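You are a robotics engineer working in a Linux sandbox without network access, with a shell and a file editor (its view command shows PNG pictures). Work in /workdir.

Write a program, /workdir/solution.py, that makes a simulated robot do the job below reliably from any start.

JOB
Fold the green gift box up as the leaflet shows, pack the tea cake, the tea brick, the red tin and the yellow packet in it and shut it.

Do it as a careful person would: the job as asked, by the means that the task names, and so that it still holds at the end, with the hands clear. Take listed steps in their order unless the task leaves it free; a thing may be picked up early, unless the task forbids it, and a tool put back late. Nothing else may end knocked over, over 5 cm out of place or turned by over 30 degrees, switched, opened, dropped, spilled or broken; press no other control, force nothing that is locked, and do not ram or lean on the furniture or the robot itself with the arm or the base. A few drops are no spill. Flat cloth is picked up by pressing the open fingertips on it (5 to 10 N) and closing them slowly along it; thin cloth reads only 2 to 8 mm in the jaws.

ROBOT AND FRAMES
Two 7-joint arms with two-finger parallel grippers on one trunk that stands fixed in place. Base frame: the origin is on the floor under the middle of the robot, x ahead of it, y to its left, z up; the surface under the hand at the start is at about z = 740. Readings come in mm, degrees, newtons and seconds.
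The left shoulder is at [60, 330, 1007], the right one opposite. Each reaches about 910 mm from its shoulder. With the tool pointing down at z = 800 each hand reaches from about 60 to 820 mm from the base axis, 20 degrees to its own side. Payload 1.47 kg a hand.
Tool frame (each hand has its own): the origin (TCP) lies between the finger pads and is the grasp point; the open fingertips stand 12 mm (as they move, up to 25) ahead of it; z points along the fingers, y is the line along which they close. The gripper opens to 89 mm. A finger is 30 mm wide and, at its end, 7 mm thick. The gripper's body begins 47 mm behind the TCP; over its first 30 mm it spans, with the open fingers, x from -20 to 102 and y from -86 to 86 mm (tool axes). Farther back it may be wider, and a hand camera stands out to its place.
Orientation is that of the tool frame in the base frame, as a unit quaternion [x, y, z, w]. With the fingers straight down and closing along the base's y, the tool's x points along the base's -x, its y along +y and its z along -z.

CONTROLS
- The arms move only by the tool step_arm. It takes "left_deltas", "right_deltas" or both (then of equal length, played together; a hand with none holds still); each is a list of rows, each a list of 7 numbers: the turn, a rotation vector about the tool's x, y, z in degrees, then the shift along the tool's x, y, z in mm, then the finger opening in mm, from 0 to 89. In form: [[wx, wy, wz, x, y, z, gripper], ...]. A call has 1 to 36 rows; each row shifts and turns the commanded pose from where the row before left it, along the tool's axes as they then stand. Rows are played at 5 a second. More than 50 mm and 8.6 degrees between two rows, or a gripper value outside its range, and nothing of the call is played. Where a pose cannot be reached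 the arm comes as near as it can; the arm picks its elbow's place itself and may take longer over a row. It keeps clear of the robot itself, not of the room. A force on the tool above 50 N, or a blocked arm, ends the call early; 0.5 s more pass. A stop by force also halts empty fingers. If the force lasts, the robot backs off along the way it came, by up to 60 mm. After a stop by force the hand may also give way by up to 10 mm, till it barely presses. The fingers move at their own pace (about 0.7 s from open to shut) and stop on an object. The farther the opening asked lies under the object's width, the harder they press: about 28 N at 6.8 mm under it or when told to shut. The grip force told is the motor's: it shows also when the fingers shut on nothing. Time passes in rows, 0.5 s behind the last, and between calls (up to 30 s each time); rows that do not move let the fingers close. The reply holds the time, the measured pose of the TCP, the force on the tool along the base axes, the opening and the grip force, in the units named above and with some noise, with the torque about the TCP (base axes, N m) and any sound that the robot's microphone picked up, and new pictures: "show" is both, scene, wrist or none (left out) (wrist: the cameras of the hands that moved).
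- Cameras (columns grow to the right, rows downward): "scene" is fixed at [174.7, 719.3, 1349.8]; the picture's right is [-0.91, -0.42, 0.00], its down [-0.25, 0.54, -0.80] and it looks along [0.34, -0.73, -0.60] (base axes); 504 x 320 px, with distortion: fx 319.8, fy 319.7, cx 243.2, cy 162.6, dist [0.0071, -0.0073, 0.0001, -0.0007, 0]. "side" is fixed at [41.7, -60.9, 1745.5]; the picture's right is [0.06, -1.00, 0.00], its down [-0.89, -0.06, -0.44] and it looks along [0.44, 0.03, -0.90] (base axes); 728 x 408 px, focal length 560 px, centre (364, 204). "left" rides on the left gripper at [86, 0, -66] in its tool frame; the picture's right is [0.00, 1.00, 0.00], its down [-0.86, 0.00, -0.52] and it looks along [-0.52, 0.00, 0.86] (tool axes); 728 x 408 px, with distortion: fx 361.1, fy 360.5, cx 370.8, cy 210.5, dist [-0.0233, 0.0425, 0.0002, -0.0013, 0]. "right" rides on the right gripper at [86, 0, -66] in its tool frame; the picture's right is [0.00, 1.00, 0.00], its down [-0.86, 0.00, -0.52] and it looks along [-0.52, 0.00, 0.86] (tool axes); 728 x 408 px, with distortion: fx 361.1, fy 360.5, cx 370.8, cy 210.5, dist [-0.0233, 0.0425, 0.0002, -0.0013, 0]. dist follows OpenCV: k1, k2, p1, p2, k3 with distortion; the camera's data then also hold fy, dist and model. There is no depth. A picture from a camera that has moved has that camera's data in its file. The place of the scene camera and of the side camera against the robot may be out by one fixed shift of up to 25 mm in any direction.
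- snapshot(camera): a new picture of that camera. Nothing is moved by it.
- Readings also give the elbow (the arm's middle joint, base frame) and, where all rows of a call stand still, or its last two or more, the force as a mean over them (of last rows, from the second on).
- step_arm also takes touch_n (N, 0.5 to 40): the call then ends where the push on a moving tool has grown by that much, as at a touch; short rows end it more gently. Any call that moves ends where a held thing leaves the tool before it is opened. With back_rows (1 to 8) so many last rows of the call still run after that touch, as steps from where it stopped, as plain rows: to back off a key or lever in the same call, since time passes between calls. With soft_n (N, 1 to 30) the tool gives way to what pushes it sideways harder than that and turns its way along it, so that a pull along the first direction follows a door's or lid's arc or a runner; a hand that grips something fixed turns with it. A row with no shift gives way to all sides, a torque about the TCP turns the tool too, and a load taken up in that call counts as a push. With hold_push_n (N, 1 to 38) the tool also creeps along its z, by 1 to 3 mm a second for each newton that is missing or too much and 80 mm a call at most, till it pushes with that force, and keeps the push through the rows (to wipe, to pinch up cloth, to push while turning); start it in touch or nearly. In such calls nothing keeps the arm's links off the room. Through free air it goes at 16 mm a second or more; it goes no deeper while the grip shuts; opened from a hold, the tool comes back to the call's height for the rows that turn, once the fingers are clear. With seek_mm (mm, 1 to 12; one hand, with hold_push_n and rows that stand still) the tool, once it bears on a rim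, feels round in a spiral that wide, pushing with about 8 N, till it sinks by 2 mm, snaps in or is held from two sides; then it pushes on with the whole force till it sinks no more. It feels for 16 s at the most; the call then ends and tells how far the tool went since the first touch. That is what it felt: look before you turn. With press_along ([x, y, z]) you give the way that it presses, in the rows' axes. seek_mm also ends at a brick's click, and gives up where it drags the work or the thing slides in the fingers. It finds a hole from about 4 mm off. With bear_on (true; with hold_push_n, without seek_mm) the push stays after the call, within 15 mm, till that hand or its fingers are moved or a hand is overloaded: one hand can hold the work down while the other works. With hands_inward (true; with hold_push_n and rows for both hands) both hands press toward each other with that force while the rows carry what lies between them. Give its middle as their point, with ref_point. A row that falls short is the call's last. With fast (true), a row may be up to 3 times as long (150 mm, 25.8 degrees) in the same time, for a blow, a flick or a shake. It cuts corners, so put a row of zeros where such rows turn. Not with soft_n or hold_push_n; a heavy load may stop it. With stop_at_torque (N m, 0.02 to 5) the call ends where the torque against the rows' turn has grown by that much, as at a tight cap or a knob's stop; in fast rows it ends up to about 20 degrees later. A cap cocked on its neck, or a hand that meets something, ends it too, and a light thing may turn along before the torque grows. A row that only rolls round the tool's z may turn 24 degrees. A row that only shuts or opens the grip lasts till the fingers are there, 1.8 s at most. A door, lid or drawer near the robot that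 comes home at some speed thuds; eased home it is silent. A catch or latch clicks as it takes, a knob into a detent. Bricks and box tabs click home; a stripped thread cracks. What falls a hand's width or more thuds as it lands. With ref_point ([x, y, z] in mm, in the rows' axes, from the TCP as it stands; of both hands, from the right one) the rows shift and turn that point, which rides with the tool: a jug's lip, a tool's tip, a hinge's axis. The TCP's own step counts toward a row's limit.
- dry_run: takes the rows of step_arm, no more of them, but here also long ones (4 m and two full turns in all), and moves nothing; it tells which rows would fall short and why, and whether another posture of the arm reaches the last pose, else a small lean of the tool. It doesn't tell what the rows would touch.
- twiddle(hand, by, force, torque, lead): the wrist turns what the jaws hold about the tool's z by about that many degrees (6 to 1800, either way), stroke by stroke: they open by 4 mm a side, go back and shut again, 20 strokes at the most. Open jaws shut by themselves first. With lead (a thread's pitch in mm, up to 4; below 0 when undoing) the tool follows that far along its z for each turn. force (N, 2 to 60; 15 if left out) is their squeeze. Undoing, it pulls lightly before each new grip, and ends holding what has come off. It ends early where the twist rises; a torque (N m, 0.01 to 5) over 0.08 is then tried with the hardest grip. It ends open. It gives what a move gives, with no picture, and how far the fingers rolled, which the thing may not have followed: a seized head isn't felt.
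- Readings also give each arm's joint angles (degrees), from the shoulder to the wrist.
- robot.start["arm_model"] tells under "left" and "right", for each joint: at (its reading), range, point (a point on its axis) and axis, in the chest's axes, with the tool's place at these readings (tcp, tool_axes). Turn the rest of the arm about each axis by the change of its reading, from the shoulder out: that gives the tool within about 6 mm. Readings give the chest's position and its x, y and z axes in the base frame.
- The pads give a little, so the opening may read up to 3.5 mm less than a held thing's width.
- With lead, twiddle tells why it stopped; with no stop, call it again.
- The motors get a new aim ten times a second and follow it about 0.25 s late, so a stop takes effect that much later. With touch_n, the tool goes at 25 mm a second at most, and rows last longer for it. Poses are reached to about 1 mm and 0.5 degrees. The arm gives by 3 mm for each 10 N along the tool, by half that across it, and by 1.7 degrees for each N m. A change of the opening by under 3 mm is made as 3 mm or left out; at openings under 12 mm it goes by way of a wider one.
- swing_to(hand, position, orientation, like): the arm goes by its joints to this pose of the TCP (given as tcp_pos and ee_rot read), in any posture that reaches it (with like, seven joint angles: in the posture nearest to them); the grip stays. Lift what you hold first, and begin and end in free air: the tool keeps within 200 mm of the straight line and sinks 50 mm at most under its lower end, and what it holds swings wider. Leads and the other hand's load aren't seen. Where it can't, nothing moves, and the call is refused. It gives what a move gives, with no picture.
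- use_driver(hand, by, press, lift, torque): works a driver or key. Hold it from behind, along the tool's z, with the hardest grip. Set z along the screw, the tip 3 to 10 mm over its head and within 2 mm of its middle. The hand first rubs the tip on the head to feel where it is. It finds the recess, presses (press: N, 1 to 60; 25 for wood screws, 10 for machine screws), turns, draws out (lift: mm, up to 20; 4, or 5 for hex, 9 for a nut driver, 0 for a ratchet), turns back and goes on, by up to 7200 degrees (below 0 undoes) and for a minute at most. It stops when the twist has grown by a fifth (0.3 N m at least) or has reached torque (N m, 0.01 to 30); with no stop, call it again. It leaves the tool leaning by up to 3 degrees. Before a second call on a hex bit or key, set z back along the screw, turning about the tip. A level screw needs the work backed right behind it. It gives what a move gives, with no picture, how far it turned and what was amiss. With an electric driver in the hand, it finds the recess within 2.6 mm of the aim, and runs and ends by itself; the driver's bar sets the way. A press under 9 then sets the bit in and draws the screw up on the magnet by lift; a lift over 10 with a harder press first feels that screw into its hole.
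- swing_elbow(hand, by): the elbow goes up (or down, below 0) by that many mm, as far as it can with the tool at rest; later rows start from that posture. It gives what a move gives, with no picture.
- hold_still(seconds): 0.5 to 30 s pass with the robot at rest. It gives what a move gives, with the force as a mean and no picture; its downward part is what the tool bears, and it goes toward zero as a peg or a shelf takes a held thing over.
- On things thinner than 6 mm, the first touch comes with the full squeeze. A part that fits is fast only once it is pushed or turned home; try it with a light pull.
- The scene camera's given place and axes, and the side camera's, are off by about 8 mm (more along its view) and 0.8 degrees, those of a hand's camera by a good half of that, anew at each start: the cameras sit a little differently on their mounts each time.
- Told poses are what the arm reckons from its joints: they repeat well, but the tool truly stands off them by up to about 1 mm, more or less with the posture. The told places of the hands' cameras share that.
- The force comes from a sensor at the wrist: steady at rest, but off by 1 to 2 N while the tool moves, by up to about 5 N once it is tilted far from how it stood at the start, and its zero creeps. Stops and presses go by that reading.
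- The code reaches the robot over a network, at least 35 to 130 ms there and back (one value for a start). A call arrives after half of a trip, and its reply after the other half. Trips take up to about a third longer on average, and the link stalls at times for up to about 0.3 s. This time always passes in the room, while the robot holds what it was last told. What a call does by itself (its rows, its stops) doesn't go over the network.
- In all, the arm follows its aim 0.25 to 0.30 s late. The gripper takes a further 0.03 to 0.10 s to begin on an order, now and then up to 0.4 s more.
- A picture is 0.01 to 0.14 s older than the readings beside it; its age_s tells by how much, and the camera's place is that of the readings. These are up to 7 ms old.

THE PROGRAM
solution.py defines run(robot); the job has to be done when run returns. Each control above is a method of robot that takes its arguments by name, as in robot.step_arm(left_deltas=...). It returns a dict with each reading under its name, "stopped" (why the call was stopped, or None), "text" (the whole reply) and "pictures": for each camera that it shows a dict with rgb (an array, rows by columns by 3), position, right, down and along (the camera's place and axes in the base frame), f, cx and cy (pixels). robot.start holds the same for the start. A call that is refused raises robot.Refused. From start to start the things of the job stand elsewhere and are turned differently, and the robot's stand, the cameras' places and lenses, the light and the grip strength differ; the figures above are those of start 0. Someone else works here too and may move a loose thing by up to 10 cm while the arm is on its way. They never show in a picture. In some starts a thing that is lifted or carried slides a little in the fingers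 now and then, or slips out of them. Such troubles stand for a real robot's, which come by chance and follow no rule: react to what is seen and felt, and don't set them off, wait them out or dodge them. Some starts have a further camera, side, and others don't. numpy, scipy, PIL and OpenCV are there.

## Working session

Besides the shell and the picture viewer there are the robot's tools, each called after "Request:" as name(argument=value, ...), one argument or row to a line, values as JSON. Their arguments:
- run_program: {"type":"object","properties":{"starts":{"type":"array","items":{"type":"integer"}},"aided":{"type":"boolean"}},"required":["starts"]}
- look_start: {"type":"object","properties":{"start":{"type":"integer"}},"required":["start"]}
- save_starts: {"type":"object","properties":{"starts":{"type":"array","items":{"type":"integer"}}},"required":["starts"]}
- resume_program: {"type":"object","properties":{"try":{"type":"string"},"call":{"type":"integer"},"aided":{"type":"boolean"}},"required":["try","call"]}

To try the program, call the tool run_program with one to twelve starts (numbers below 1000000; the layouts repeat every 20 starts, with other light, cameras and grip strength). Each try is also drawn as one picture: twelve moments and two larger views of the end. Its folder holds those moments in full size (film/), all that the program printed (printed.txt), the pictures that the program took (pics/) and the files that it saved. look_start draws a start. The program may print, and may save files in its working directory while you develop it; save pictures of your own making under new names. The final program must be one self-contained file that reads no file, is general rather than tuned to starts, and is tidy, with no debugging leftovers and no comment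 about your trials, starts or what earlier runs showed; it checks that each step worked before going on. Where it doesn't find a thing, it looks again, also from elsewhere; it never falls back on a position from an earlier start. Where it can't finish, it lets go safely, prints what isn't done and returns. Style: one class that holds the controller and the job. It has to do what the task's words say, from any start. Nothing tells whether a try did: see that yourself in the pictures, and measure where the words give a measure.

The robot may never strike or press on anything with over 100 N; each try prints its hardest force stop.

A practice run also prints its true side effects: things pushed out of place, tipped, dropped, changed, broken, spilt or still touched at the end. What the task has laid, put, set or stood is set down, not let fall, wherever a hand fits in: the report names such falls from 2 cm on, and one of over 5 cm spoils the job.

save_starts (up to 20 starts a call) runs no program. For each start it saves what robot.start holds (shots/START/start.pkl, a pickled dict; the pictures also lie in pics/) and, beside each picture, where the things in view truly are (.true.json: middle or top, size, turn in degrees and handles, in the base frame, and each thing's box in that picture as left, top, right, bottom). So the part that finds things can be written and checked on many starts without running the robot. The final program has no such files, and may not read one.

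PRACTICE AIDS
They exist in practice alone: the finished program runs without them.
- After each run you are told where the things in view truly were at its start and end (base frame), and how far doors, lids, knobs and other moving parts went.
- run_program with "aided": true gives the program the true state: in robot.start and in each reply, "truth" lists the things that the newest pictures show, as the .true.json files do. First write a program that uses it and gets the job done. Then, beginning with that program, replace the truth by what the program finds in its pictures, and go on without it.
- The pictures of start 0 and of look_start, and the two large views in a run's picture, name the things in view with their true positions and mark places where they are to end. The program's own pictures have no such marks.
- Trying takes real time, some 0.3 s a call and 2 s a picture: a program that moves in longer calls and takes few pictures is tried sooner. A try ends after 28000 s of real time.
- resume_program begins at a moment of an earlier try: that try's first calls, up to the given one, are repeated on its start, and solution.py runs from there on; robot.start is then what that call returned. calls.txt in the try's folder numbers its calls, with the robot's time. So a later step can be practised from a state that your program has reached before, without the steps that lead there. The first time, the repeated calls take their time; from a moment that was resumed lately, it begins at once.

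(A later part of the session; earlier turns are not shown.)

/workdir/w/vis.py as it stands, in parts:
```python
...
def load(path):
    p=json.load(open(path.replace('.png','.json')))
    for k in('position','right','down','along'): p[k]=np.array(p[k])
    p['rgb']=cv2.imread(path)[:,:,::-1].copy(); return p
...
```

```bash
cd /workdir && python3 - <<'EOF'
import cv2,numpy as np,glob,json
ims=[]
for s in range(20):
    f=glob.glob(f'shots/{s}/pics/*scene.png')[0]; im=cv2.resize(cv2.imread(f),(378,240),interpolation=cv2.INTER_AREA); cv2.putText(im,str(s),(5,20),0,0.7,(0,255,255),2); ims.append(im)
    L=[t for g in glob.glob(f'shots/{s}/pics/*.true.json') for t in json.load(open(g))['things'] if 'green' not in t['name'] and t['name'] not in('tea cake','tea brick','red tin','yellow packet')]
    p=json.load(open(f.replace('.png','.json')))
    print(s,[x.split('_')[-1][:-4] for x in glob.glob(f'shots/{s}/pics/*.png')],np.round(p['position']),[(t['name'],t.get('centre'),t.get('size'),t.get('yaw')) for t in L[:1]])
cv2.imwrite('w/scenes.png',np.vstack([np.hstack(ims[i:i+4]) for i in range(0,20,4)]))
EOF
```

```text
0 ['scene', 'left', 'right', 'side'] [ 175.  719. 1350.] []
1 ['scene', 'left', 'right', 'side'] [ 374.  743. 1507.] []
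2 ['scene', 'left', 'right', 'side'] [ 389.  745. 1415.] []
3 ['scene', 'left', 'right', 'side'] [ 591. 1092. 1575.] []
4 ['scene', 'left', 'right', 'side'] [ 243.  698. 1420.] []
5 ['scene', 'left', 'right', 'side'] [ 882. -460. 1566.] [('gift box leaflet', [812.0, -32.0, 873.0], [420.0, 193.0, 265.0], -95.0)]
6 ['scene', 'left', 'right', 'side'] [ 747. -343. 1614.] []
7 ['scene', 'left', 'right', 'side'] [  45. 1511. 1772.] []
8 ['scene', 'left', 'right', 'side'] [ 752.  788. 1390.] []
9 ['scene', 'left', 'right', 'side'] [ 186. -513. 1493.] []
10 ['scene', 'left', 'right', 'side'] [ 252. 1090. 1599.] []
11 ['scene', 'left', 'right', 'side'] [ 396. -756. 1533.] []
12 ['scene', 'left', 'right', 'side'] [ 141.  667. 1458.] []
13 ['scene', 'left', 'right', 'side'] [ 136.  721. 1448.] []
14 ['scene', 'left', 'right', 'side'] [ 598. -492. 1587.] []
15 ['scene', 'left', 'right', 'side'] [ 860.  614. 1449.] []
16 ['scene', 'left', 'right', 'side'] [ 786. -812. 1767.] []
17 ['scene', 'left', 'right', 'side'] [ 781.  508. 1589.] []
18 ['scene', 'left', 'right', 'side'] [ 423. -710. 1367.] []
19 ['scene', 'left', 'right', 'side'] [ 852. -435. 1652.] []
```

View /workdir/w/scenes.png

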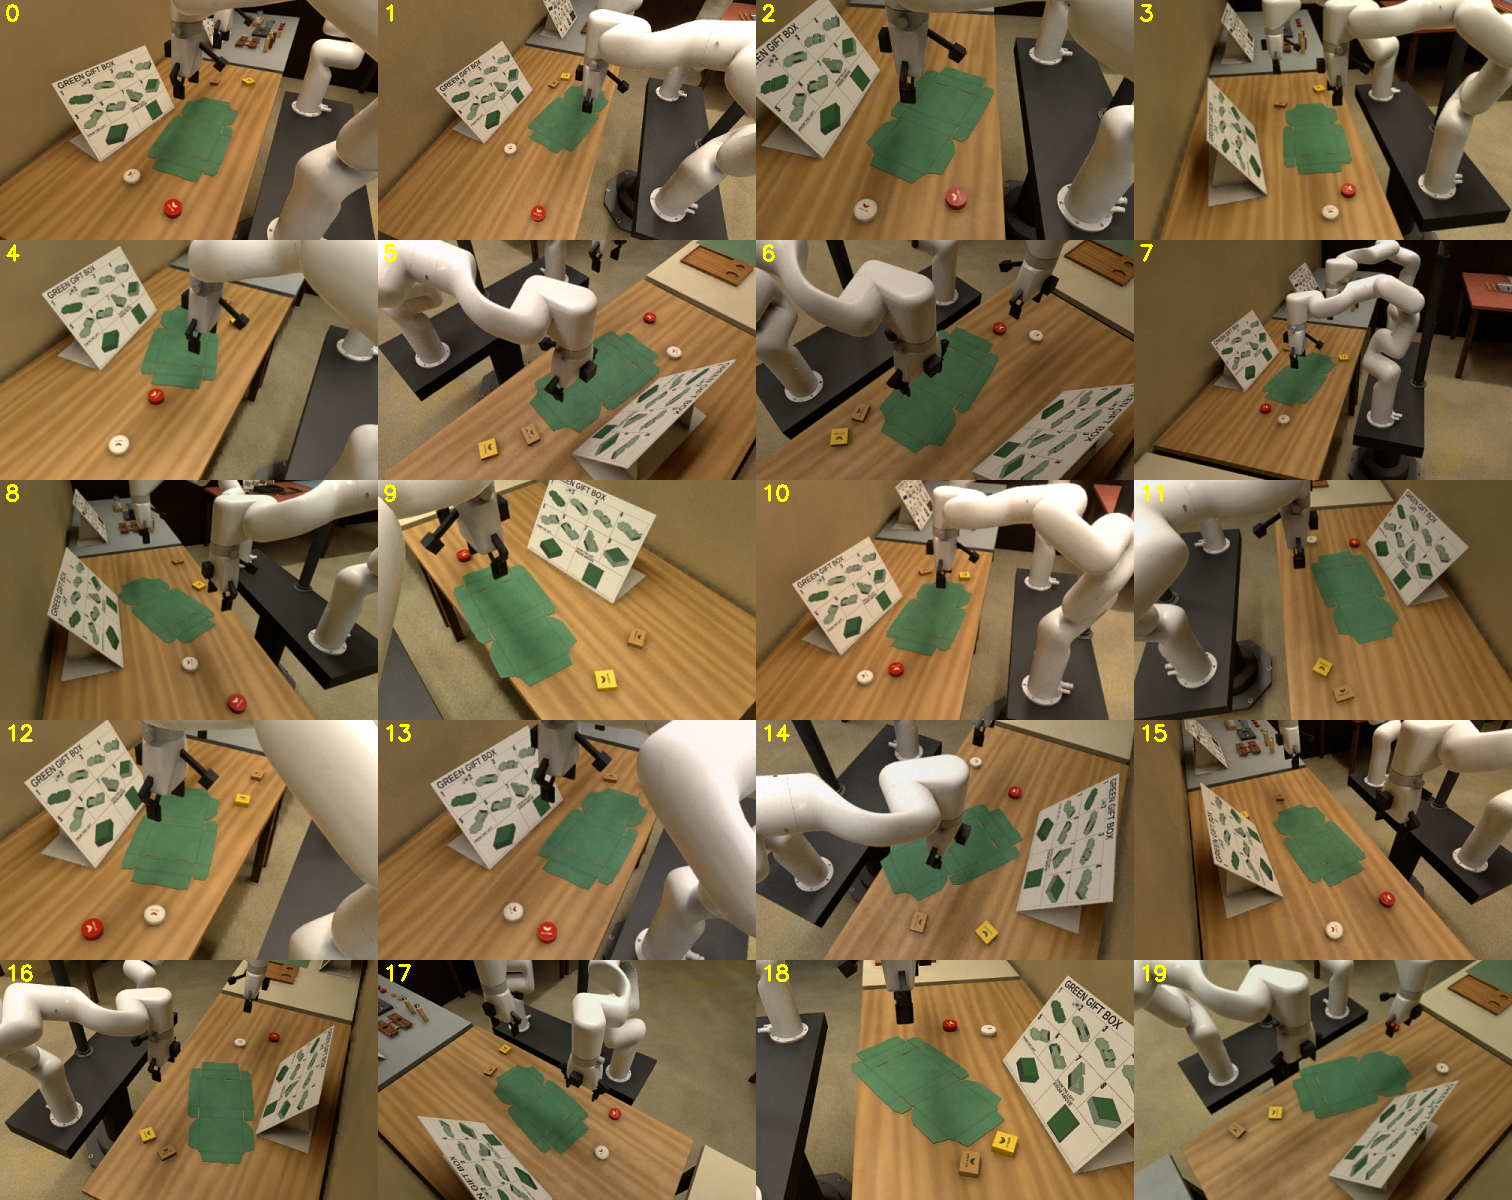

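```bash
cd /workdir && ls && ls src w && cat mk.sh && wc -l src/* && cat src/00_head.py src/05_dev.py src/10_const.py
```

```text
__pycache__
bak
mk.sh
pics
runs
shots
solution.py
src
start0
w
src:
00_head.py
05_dev.py
10_const.py
20_arm.py
30_fold.py
40_pack.py
50_shut.py
90_dev.py

w:
a.png
b.png
c.png
e1.py
e10.py
e11.py
e12.py
e13.py
e14.py
e15.py
e16.py
e17.py
e18.py
e19.py
e2.py
e20.py
e21.py
e3.py
e4.py
e5.py
e6.py
e7.py
e8.py
e9.py
fitc.py
kin0.py
lib0.py
lib1.py
scenes.png
sides.png
vis.py
cd /workdir; cat src/[0-9]*.py "$@" > solution.py; python3 -m py_compile solution.py
   62 src/00_head.py
   21 src/05_dev.py
   24 src/10_const.py
  322 src/20_arm.py
  156 src/30_fold.py
   24 src/40_pack.py
   65 src/50_shut.py
    5 src/90_dev.py
  679 total
"""Folds the green gift box, packs the four teas in it and shuts it.

Box frame: origin on the table under the middle of the box's floor, y toward the lid, z up.
Lengths are in mm, angles in degrees, forces in N.
"""
import re
from collections import namedtuple
from itertools import product

import cv2
import numpy as np
from scipy.optimize import least_squares
from scipy.spatial.transform import Rotation

X, Y, Z = np.eye(3)
HANDS = ("left", "right")
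OTHER = {"left": "right", "right": "left"}

# A way point: the place of the fingertips' middle, the tool's axes and the opening.
Pose = namedtuple("Pose", "tip axes gap")
# How an arm can work through way points: the first of them, their widest opening and the joint angles above and at them.
Plan = namedtuple("Plan", "merit hand flipped start gap trail")


class Failure(Exception):
    """A step that could not be done."""


def sind(angle):
    return np.sin(np.radians(angle))


def cosd(angle):
    return np.cos(np.radians(angle))


def unit(vector):
    return np.asarray(vector, float) / np.linalg.norm(vector)


def turn(axis, angle):
    return Rotation.from_rotvec(unit(axis) * np.radians(angle)).as_matrix()


def wrap(angle, period=360):
    return (angle + period / 2) % period - period / 2


def aim(along, camera_side):
    """Tool axes with the fingers along one direction and the camera toward another."""
    z = unit(along)
    x = unit(camera_side - z * (camera_side @ z))
    return np.column_stack([x, np.cross(z, x), z])


def tip_lead(gap):
    """How far the fingertips stand ahead of the TCP at an opening."""
    return float(np.interp(gap, [0, 15, 30, 50, 70, 89], [24.1, 24.8, 24.6, 22.6, 18.6, 12.2]))


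# A panel on a level crease: a point on the crease, the way it points while flat and its length.
Flap = namedtuple("Flap", "name crease out length")
import pickle, time
ARM={'left': {'at': [39.02, -17.59, -15.07, 122.69, -4.7, 74.37, -154.1], 'range': [[-175.0, 175.0], [-116.0, 118.0], [-175.0, 175.0], [-3.0, 181.0], [-175.0, 175.0], [-95.0, 178.0], [-175.0, 175.0]], 'point': [[60.0, 330.0, 0.0], [60.0, 330.0, 0.0], [-8.8, 385.8, 279.3], [37.3, 365.9, 294.6], [355.6, 218.5, 276.8], [355.6, 218.5, 276.8], [424.0, 185.4, 179.8]], 'axis': [[0.0, 0.0, -1.0], [0.6296, 0.7769, 0.0], [0.2348, -0.1903, -0.9532], [0.4154, 0.9062, -0.0786], [-0.8664, 0.4205, 0.2692], [0.4367, 0.8996, 0.0003], [-0.0003, -0.0002, 1.0]], 'slides': [False, False, False, False, False, False, False], 'tcp': [424.0, 185.4, 30.0], 'tool_axes': [[-1.0, -0.0001, -0.0003], [-0.0001, 1.0, 0.0002], [0.0003, 0.0002, -1.0]]}, 'right': {'at': [85.84, -22.77, -51.11, 115.88, -17.88, 79.39, -139.61], 'range': [[-175.0, 175.0], [-116.0, 118.0], [-175.0, 175.0], [-3.0, 181.0], [-175.0, 175.0], [-95.0, 178.0], [-175.0, 175.0]], 'point': [[60.0, -330.0, 0.0], [60.0, -330.0, 0.0], [51.8, -443.1, 270.2], [94.7, -415.8, 282.9], [376.8, -206.9, 292.5], [376.8, -206.9, 292.5], [434.8, -157.6, 195.5]], 'axis': [[0.0, 0.0, 1.0], [-0.9974, 0.0726, 0.0], [-0.0281, -0.3861, 0.922], [-0.5741, 0.7614, 0.3013], [0.7486, 0.6371, -0.1838], [-0.6482, 0.7615, -0.0005], [0.0006, -0.0002, -1.0]], 'slides': [False, False, False, False, False, False, False], 'tcp': [434.8, -157.7, 45.7], 'tool_axes': [[-1.0, -0.0004, -0.0006], [-0.0004, 1.0, -0.0002], [0.0006, -0.0002, -1.0]]}}
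np.set_printoptions(precision=1,suppress=True,linewidth=200)
def log(*a,**k): print(*a,**k)
SH={'front wall':'FW','wall top':'WT','inner wall':'IW','right front ear':'RFE','left front ear':'LFE','right back ear':'RBE','left back ear':'LBE','right side':'RS','left side':'LS','back wall':'BW','lid':'LID','lid flap':'FLAP','right lid wing':'RW','left lid wing':'LW'}
def truth(job,o,setbox=False):
    a={}
    for t in o.get('truth',[]):
        n=t['name'].replace('green gift box ','')
        if n in SH: a[SH[n]]=t['now']
        elif n=='green gift box':
            a['box']=(*t['centre'],t['yaw'],t['tilt'])
            if setbox: job.origin,job.yaw=np.array(t['centre'][:2]),t['yaw']
        elif 'centre' in t: job.__dict__.setdefault('tr',{})[n]=t
    job.__dict__.setdefault('ang',{}).update(a); return a
def see(job,msg='',cams=('side',),setbox=False,quiet=False):
    a={}
    for c in cams: a.update(truth(job,job.robot.snapshot(camera=c),setbox))
    if not quiet: print('SEE',msg,' '.join(f'{k}={v}' for k,v in sorted(a.items()) if k=='box' or abs(v)>.9))
    return a

# Balls that cover a hand, its camera and its wrist: x, y, z in the tool frame and the radius.
HAND_BALLS = [(0, -22, -78, 35), (0, 22, -78, 35), (0, 0, -115, 44), (-40, 0, -105, 27), (95, 0, -82, 26),
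              (62, 0, -118, 16), (0, 0, -155, 44), (0, 0, -195, 48), (0, 0, -245, 54)]
LEAFLET_WIDTH, LEAFLET_HEIGHT, LEAFLET_LEAN = 420.0, 265.0, 28.0


CARD = 3.0
OVERFOLD = 135.0  # A crease keeps a little over half of the angle that it was bent to.
SIDES = [Flap("RS", np.array([86.5, 0, 1.5]), X, 47.5), Flap("LS", np.array([-86.5, 0, 1.5]), -X, 47.5)]
WINGS = [Flap("RW", np.array([82, 219, 1.5]), X, 39), Flap("LW", np.array([-82, 219, 1.5]), -X, 39)]


FRONT = Flap("FW", np.array([0, -81.6, 1.5]), -Y, 100)
INNER = Flap("IW", np.array([0, -135, 2]), -Y, 46.5)
TUCK = Flap("FLAP", np.array([0, 281.5, 1.5]), Y, 39.5)

# A tea: its width between the fingers, its length, its height, by what turn it looks the same and its place in the box.
Tea = namedtuple("Tea", "name width length height symmetry place")
TEAS = [Tea("tea cake", 56, 56, 20, 0, (-36, -27)), Tea("tea brick", 42, 58, 19, 180, (38, -26)),
        Tea("red tin", 53, 53, 21, 0, (36, 36)), Tea("yellow packet", 50, 50, 21, 90, (-37, 36))]

WALL, LID = 50.0, 153.0
```

```bash
cd /workdir && cat src/20_arm.py
```

```text
class GiftBoxJob:
    """The controller of both arms and the job."""

    def __init__(self, robot):
        self.robot = robot
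        self.state = robot.start
        self.table = 740.0
        self.origin, self.yaw = np.zeros(2), 0.0
        self.leaflet = None
        self.chain = {hand: self.read_chain(hand) for hand in HANDS}
        self.gap = {hand: float(np.clip(self.state[hand + "_gripper_width"], 0, 89)) for hand in HANDS}
        self.aimed = {hand: self.measured(hand) for hand in HANDS}
        self.flipped = {hand: False for hand in HANDS}
        self.zero = {hand: np.zeros(3) for hand in HANDS}
        self.headroom = 150.0

    # ---- readings and frames

    def measured(self, hand):
        return (np.array(self.state[hand + "_tcp_pos"], float),
                Rotation.from_quat(self.state[hand + "_ee_rot"]).as_matrix())

    def joints(self, hand):
        return np.array(self.state[hand + "_joint angles"], float)

    def width(self, hand):
        return self.state[hand + "_gripper_width"]

    def force(self, hand):
        """The force on the tool along the box's axes."""
        return turn(Z, -self.yaw) @ (np.array(self.state[hand + "_ft_force"]) - self.zero[hand])

    def to_base(self, points):
        return np.asarray(points, float) @ turn(Z, self.yaw).T + [*self.origin, self.table]

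    def to_box(self, points):
        return (np.asarray(points, float) - [*self.origin, self.table]) @ turn(Z, self.yaw)

    def tcp_of(self, pose, flipped):
        axes = turn(Z, self.yaw) @ pose.axes * ([-1, -1, 1] if flipped else 1)
        return self.to_base(pose.tip) - axes[:, 2] * tip_lead(pose.gap), axes, pose.gap

    def pose(self, hand, aimed=True):
        """The commanded or the measured pose of a hand in the box frame."""
        tcp, axes = self.aimed[hand] if aimed else self.measured(hand)
        tip = self.to_box(tcp + axes[:, 2] * tip_lead(self.gap[hand]))
        return Pose(tip, turn(Z, -self.yaw) @ axes * ([-1, -1, 1] if self.flipped[hand] else 1), self.gap[hand])

    # ---- arm model

    def read_chain(self, hand):
        model = self.state["arm_model"][hand] if "arm_model" in self.state else ARM[hand]
        chest, place = np.array(self.state["chest axes"]).T, np.array(self.state["chest position"])
        axes = np.array([unit(chest @ axis) for axis in model["axis"]])
        return {"at": np.array(model["at"]), "range": np.array(model["range"]), "axes": axes,
                "cross": np.array([np.cross(np.eye(3), axis) for axis in axes]),
                "points": np.array(model["point"]) @ chest.T + place,
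                "tcp": chest @ model["tcp"] + place, "tool": chest @ np.array(model["tool_axes"]).T}

    def forward(self, hand, joints):
        """For rows of joint angles: the TCP, the tool's axes and each joint's point and axis."""
        chain, count = self.chain[hand], len(joints)
        turned, shift = np.tile(np.eye(3), (count, 1, 1)), np.zeros((count, 3))
        angles = np.radians(joints - chain["at"])[:, :, None, None]
        steps = np.eye(3) + np.sin(angles) * chain["cross"] + (1 - np.cos(angles)) * (chain["cross"] @ chain["cross"])
        points, axes = np.empty((count, 7, 3)), np.empty((count, 7, 3))
        for i in range(7):
            points[:, i], axes[:, i] = turned @ chain["points"][i] + shift, turned @ chain["axes"][i]
            turned = turned @ steps[:, i]
            shift = points[:, i] - turned @ chain["points"][i]
        return turned @ chain["tcp"] + shift, turned @ chain["tool"], points, axes

    def solve(self, hand, joints, tcp, axes, rounds=3):
        """Moves rows of joint angles the shortest way to a pose, as the robot does; also gives what is left over."""
        for _ in range(rounds):
            at, tool, points, hinges = self.forward(hand, joints)
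            error = np.hstack([(tcp - at) / 300, Rotation.from_matrix(axes @ tool.transpose(0, 2, 1)).as_rotvec()])
            jacobian = np.concatenate([np.cross(hinges, at[:, None] - points) / 300, hinges], axis=2)
            step = jacobian @ np.linalg.solve(jacobian.transpose(0, 2, 1) @ jacobian + 1e-4 * np.eye(6), error[..., None])
            step = np.degrees(step[..., 0])
            joints = joints + step / np.maximum(1, np.abs(step).max(axis=1, keepdims=True) / 20)
        return joints, 300 * np.abs(error).max(axis=1)

    def follow(self, hand, joints, track):
        """The joint angles along a track (steps, candidates, 7) and each candidate's room to its limits in degrees."""
        trail, room = [joints], np.full(len(joints), 90.0)
        low, high = self.chain[hand]["range"].T
        for tcp, axes, _ in track:
            joints, miss = self.solve(hand, joints, tcp, axes)
            room = np.min([room, (joints - low).min(axis=1), (high - joints).min(axis=1), joints[:, 3] - 25,
                           45 - np.abs(joints - trail[-1]).max(axis=1), np.where(miss < 3, 90, -miss)], axis=0)
            trail.append(joints)
        return np.array(trail[1:]), room

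    def give(self, hand, force):
        """How far beyond a thing the hand has to aim to push it with this force (box frame)."""
        tcp, _, points, hinges = self.forward(hand, self.joints(hand)[None])
        levers = np.cross(hinges[0, :4], tcp[0] - points[0, :4]) @ turn(Z, self.yaw)
        return (0.21 * np.eye(3) + 1.08e-6 * levers.T @ levers) @ force

    def spheres(self, hand, joints, gap):
        """Balls that cover the hand and the arm, for rows of joint angles: their middles and radii."""
        tcp, tool, points, _ = self.forward(hand, joints)
        balls = np.array(HAND_BALLS + [ball for side in (-1, 1) for ball in (
            (0, side * (gap / 2 + 3), 5, 17), (0, side * (gap / 2 + 8), -22, 18), (0, side * (40 + gap / 3), -46 - gap / 5, 17))])
        on_hand = tcp[:, None] + balls[:, :3] @ tool.transpose(0, 2, 1)
        share = np.linspace(0, 1, 7)[:, None]
        forearm = points[:, None, 5] + share * (points[:, None, 3] - points[:, None, 5])
        upper = points[:, None, 3] + share[1:6] * (points[:, None, 1] - points[:, None, 3])
        return np.concatenate([on_hand, forearm, upper], axis=1), np.r_[balls[:, 3], 56, 60, [66] * 10]

    def clearance(self, hand, joints, gap):
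        """For rows of joint angles: the least distance to the leaflet and of the hand's body to the table."""
        middles, radii = self.spheres(hand, joints, gap)
        above = (middles[:, :, 2] - radii - self.table)[:, radii > 20]
        return min((self.from_leaflet(middles) - radii).min(), above.min() + 10)

    def apart(self, hand, joints, gap, other_joints=None, other_gap=None):
        """The least distance between the arms over rows of joint angles; the other arm stays put if none are given."""
        other = OTHER[hand]
        if other_joints is None:
            other_joints, other_gap = self.joints(other)[None], self.gap[other]
        (ours, radii), (theirs, their_radii) = self.spheres(hand, joints, gap), self.spheres(other, other_joints, other_gap)
        return (np.linalg.norm(ours[:, :, None] - theirs[:, None], axis=3) - radii[:, None] - their_radii).min()

    def from_leaflet(self, points):
        """Distance of points (base frame) from the leaflet and its stand."""
        if self.leaflet is None:
            return np.full(points.shape[:-1], 1e3)
        foot, heading = self.leaflet
        local = (points - [*foot, self.table]) @ turn(Z, heading)
        outside = np.stack([local[..., 2] * sind(LEAFLET_LEAN) - local[..., 0] * cosd(LEAFLET_LEAN),
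                            np.abs(local[..., 1]) - LEAFLET_WIDTH / 2, local[..., 2] - LEAFLET_HEIGHT], axis=-1)
        return np.linalg.norm(np.maximum(outside, 0), axis=-1) + np.minimum(outside.max(axis=-1), 0)

    # ---- motion

    @staticmethod
    def row_count(start, goal, step, swing):
        angle = np.degrees(Rotation.from_matrix(start[1].T @ goal[1]).magnitude())
        return int(max(np.linalg.norm(goal[0] - start[0]) / step, angle / swing)) + 1

    @staticmethod
    def between(start, goal, count):
        spin = Rotation.from_matrix(start[1].T @ goal[1]).as_rotvec()
        return [(start[0] + share * (goal[0] - start[0]), start[1] @ Rotation.from_rotvec(share * spin).as_matrix(), goal[2])
                for share in np.arange(1, count + 1) / count]

    def track(self, start, goals, step=45.0, swing=8.0):
        """Cuts straight moves between TCP poses into rows of at most so many mm and degrees."""
        return [row for a, b in zip([start, *goals], goals) for row in self.between(a, b, self.row_count(a, b, step, swing))]

    def present(self, hand):
        return (*self.aimed[hand], self.gap[hand])

    def play(self, tracks, carrying=False, **options):
        """Plays equally long tracks of TCP poses for one hand or both; tells whether they ran to their end."""
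        first, slips = 0, 0
        while first < max(map(len, tracks.values())):
            deltas = {}
            for hand, track in tracks.items():
                rows = deltas[hand + "_deltas"] = []
                for goal in track[first:first + 36]:
                    last = self.aimed[hand]
                    spin = Rotation.from_matrix(last[1].T @ goal[1]).as_rotvec(degrees=True)
                    shift = last[1].T @ (goal[0] - last[0])
                    spin, shift = spin / max(1, np.linalg.norm(spin) / 8.5), shift / max(1, np.linalg.norm(shift) / 49)
                    self.aimed[hand] = last[0] + last[1] @ shift, last[1] @ Rotation.from_rotvec(spin, degrees=True).as_matrix()
                    self.gap[hand] = float(np.clip(goal[2], 0, 89))
                    rows.append([*map(float, spin), *map(float, shift), self.gap[hand]])
            self.state = self.robot.step_arm(**deltas, **options)
            stop = self.state["stopped"] or ""
            if not stop and "out of reach" not in self.state["text"]:
                first += 36
                continue
            self.aimed.update({hand: self.measured(hand) for hand in tracks})
            if "touch_n" not in options: log("CUT", [l[-110:] for l in self.state["text"].split("\n") if "out of reach" in l], self.state["stopped"]) #D
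            # Card that a finger merely lets go of counts as a lost thing too, which is no reason to stop.
            row = re.search(r"row (\d+)", stop)
            if carrying or "left the tool" not in stop or slips > 5:
                return False
            first, slips = first + (max(int(row[1]) - 1, 0) if row else len(rows) - 1), slips + 1
        return True

    def move_both(self, ways, step=45.0, swing=8.0, **options):
        """Moves hands together through their way points in the box frame; tells whether they got to the last."""
        goals = {hand: [self.present(hand)] + [self.tcp_of(pose, self.flipped[hand]) for pose in way] for hand, way in ways.items()}
        counts = np.max([[self.row_count(a, b, step, swing) for a, b in zip(poses, poses[1:])] for poses in goals.values()], axis=0)
        return self.play({hand: [row for a, b, count in zip(poses, poses[1:], counts) for row in self.between(a, b, count)]
                          for hand, poses in goals.items()}, **options)

    def move(self, hand, way, **options):
        return self.move_both({hand: way}, **options)

    def shift(self, hand, by, gap=None, **options):
        now = self.pose(hand)
        return self.move(hand, [Pose(now.tip + by, now.axes, now.gap if gap is None else gap)], **options)

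    def rest(self, hand, rows=2):
        self.move(hand, [self.pose(hand)] * rows)

    # ---- getting from place to place

    def raised(self, pose):
        return (np.array([*pose[0][:2], max(pose[0][2], self.table + self.headroom)]), *pose[1:])

    def postures(self, hand, tcp, axes):
        """Joint angles that reach a pose, with the elbow from upright to well out."""
        reach = tcp - self.chain[hand]["points"][0]
        bearing = np.degrees(np.arctan2(reach[1], reach[0])) * (1 if hand == "right" else -1)
        seeds = np.array([[bearing + out, lift, -out, 120, wrist, 60, 0]
                          for out, lift, wrist in ((0, 5, 0), (65, -20, -20), (75, -50, -50))], float)
        _, tool, _, hinges = self.forward(hand, seeds)
        seeds[:, 6] = np.degrees(np.arctan2((np.cross(tool[:, :, 0], axes[:, 0]) * hinges[:, 6]).sum(axis=1), tool[:, :, 0] @ axes[:, 0]))
        joints, miss = self.solve(hand, seeds, tcp, axes, 20)
        joints[:, 6] = wrap(joints[:, 6])
        return joints[miss < 3]

    def plans(self, hand, way, flips=(False, True)):
        """The postures in which an arm can work through way points, best first."""
        found, gap = [], max(pose.gap for pose in way)
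        for flipped in flips:
            goals = [self.tcp_of(pose, flipped) for pose in way]
            goals.insert(0, self.raised(goals[0]))
            seeds = self.postures(hand, *goals[0][:2])
            if len(seeds):
                trails, room = self.follow(hand, seeds, self.track(goals[0], goals))
                marks = np.cumsum([self.row_count(a, b, 45, 8) for a, b in zip([goals[0], *goals], goals)]) - 1
                for i, joints in enumerate(seeds):
                    merit = min(room[i], self.clearance(hand, trails[:, i], gap), 25) - np.abs(joints - self.joints(hand)).max() / 80
                    found.append(Plan(merit, hand, flipped, way[0], gap, trails[marks, i]))
        return sorted(found, key=lambda plan: -plan.merit)

    def best_plan(self, ways, hands=HANDS, flips=(False, True), handicap=0):
        """The best plan for any of these hands and ways, and which way it is for; later ways may bear a handicap."""
        found = [(plan, index) for index, way in enumerate(ways) for hand in hands for plan in self.plans(hand, way, flips)[:1]]
        plan, index = max(found, key=lambda entry: entry[0].merit - handicap * entry[1], default=(None, 0))
        if plan is None or plan.merit < -6:
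            raise Failure("no arm reaches the place for the next step")
        log("plan", plan.hand, "%.0f" % plan.merit, plan.flipped, index) #D
        return plan, index

    def best_pair(self, first_ways, second_ways, handicap=0):
        """The best plans for one hand to take any of the first ways while the other takes any of the second."""
        found = []
        for hand in HANDS:
            firsts, seconds = ([(plan, index) for index, way in enumerate(ways) for plan in self.plans(arm, way)[:4] if plan.merit > -10]
                               for arm, ways in ((hand, first_ways), (OTHER[hand], second_ways)))
            for (first, i), (second, j) in product(firsts, seconds):
                trail = first.trail if len(first.trail) == len(second.trail) else first.trail[-1:]
                apart = self.apart(hand, trail, first.gap, second.trail, second.gap)
                merit = min(first.merit, second.merit, apart - 5) + (first.merit + second.merit + min(apart, 80)) / 20
                found.append((merit - handicap * (i + j), (first, second), (i, j), apart))
        merit, plans, indices, apart = max(found, key=lambda entry: entry[0], default=(-99, None, None, 0))
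        log("pair %.0f" % merit, plans and (plans[0].hand, round(plans[0].merit), round(plans[1].merit), round(apart), indices)) #D
        if merit < -6:
            raise Failure("the arms don't reach the places for the next step together")
        return plans, indices

    def approach(self, way, hands=HANDS, flips=(False, True)):
        """Brings the best placed of these hands to the first way point, in a posture that suits them all."""
        return self.travel(self.best_plan([way], hands, flips)[0])

    @staticmethod
    def resting(roll, outward=0):
        """Joint angles that hold a hand high up at its own side."""
        return np.array([-10 - outward, -20, 0, 130, 0, 70, roll], float)

    def room_along(self, hand, stops, gap):
        """The least distance to anything while an arm swings through these postures."""
        trail = np.vstack([np.linspace(a, b, 14) for a, b in zip([self.joints(hand), *stops], stops)])[2:-1]
        middles, radii = self.spheres(hand, trail, gap)
        above = (middles[:, :, 2] - radii).min() - (self.table + self.headroom - 85)
        return min(self.clearance(hand, trail, gap), self.apart(hand, trail, gap) - 10, above)

    def rise(self, hand):
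        if self.aimed[hand][0][2] < self.table + self.headroom - 5:
            self.play({hand: self.track(self.present(hand), [self.raised(self.present(hand))])})

    def travel(self, plan, alone=True):
        """Goes over the top to where a plan begins; a hand that works alone sends the other out of its way."""
        hand, goal = plan.hand, plan.trail[0]
        self.rise(hand)
        direct = np.vstack([np.linspace(self.joints(hand), goal, 10), plan.trail])
        if alone and self.apart(hand, direct, max(plan.gap, self.gap[hand])) < 30:
            self.park(OTHER[hand], plan)
        before, after = self.resting(self.joints(hand)[6]), self.resting(goal[6])
        higher = [self.solve(hand, joints[None], at[0] + 110 * Z, axes[0], 8)[0][0] for joints in (self.joints(hand), goal)
                  for at, axes, _, _ in [self.forward(hand, joints[None])]]
        routes = [[], higher[1:], higher, [before], [after], [before, after], [after, higher[1]], [higher[0], before, after, higher[1]]]
        for stop in max(routes, key=lambda stops: min(self.room_along(hand, stops + [goal], self.gap[hand]), 25) - 2 * len(stops)):
            self.swing(hand, stop)
        self.swing(hand, goal, self.raised(self.tcp_of(plan.start, plan.flipped)))
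        self.flipped[hand] = plan.flipped
        if not self.move(hand, [plan.start] * 4):
            raise Failure(f"the {hand} hand was stopped on its way")
        log("arrived", hand, self.measured(hand)[0] - self.aimed[hand][0]) if np.linalg.norm(self.measured(hand)[0] - self.aimed[hand][0]) > 1.5 else 0 #D
        log("posture", hand, self.joints(hand) - plan.trail[1]) if np.abs(self.joints(hand) - plan.trail[1]).max() > 10 else 0 #D
        self.zero[hand], self.aimed[hand] = np.array(self.state[hand + "_ft_force"]), self.measured(hand)
        return hand

    def swing(self, hand, joints, target=None):
        """Takes an arm by its joints to a posture; if that is refused, the hand goes there in a straight line."""
        tcp, axes = target[:2] if target else (part[0] for part in self.forward(hand, joints[None])[:2])
        if np.abs(joints - self.joints(hand)).max() < 3:
            return
        try:
            self.state = self.robot.swing_to(hand=hand, position=tcp.tolist(), like=joints.tolist(),
                                             orientation=Rotation.from_matrix(axes).as_quat().tolist())
        except self.robot.Refused as refusal:
            log("swing refused", str(refusal)[:150]) #D
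            self.play({hand: self.track(self.present(hand), [(tcp, axes, self.gap[hand])])})
        self.aimed[hand] = self.measured(hand)

    def park(self, hand, plan=None):
        """Takes a hand out of the way to its own side, farther out if the other hand's plan needs it."""
        self.rise(hand)
        for outward in (0, 20, 40):
            joints = self.resting(self.joints(hand)[6], outward)
            if plan is None or self.apart(hand, joints[None], self.gap[hand], plan.trail, plan.gap) > 40:
                break
        self.swing(hand, joints)
```

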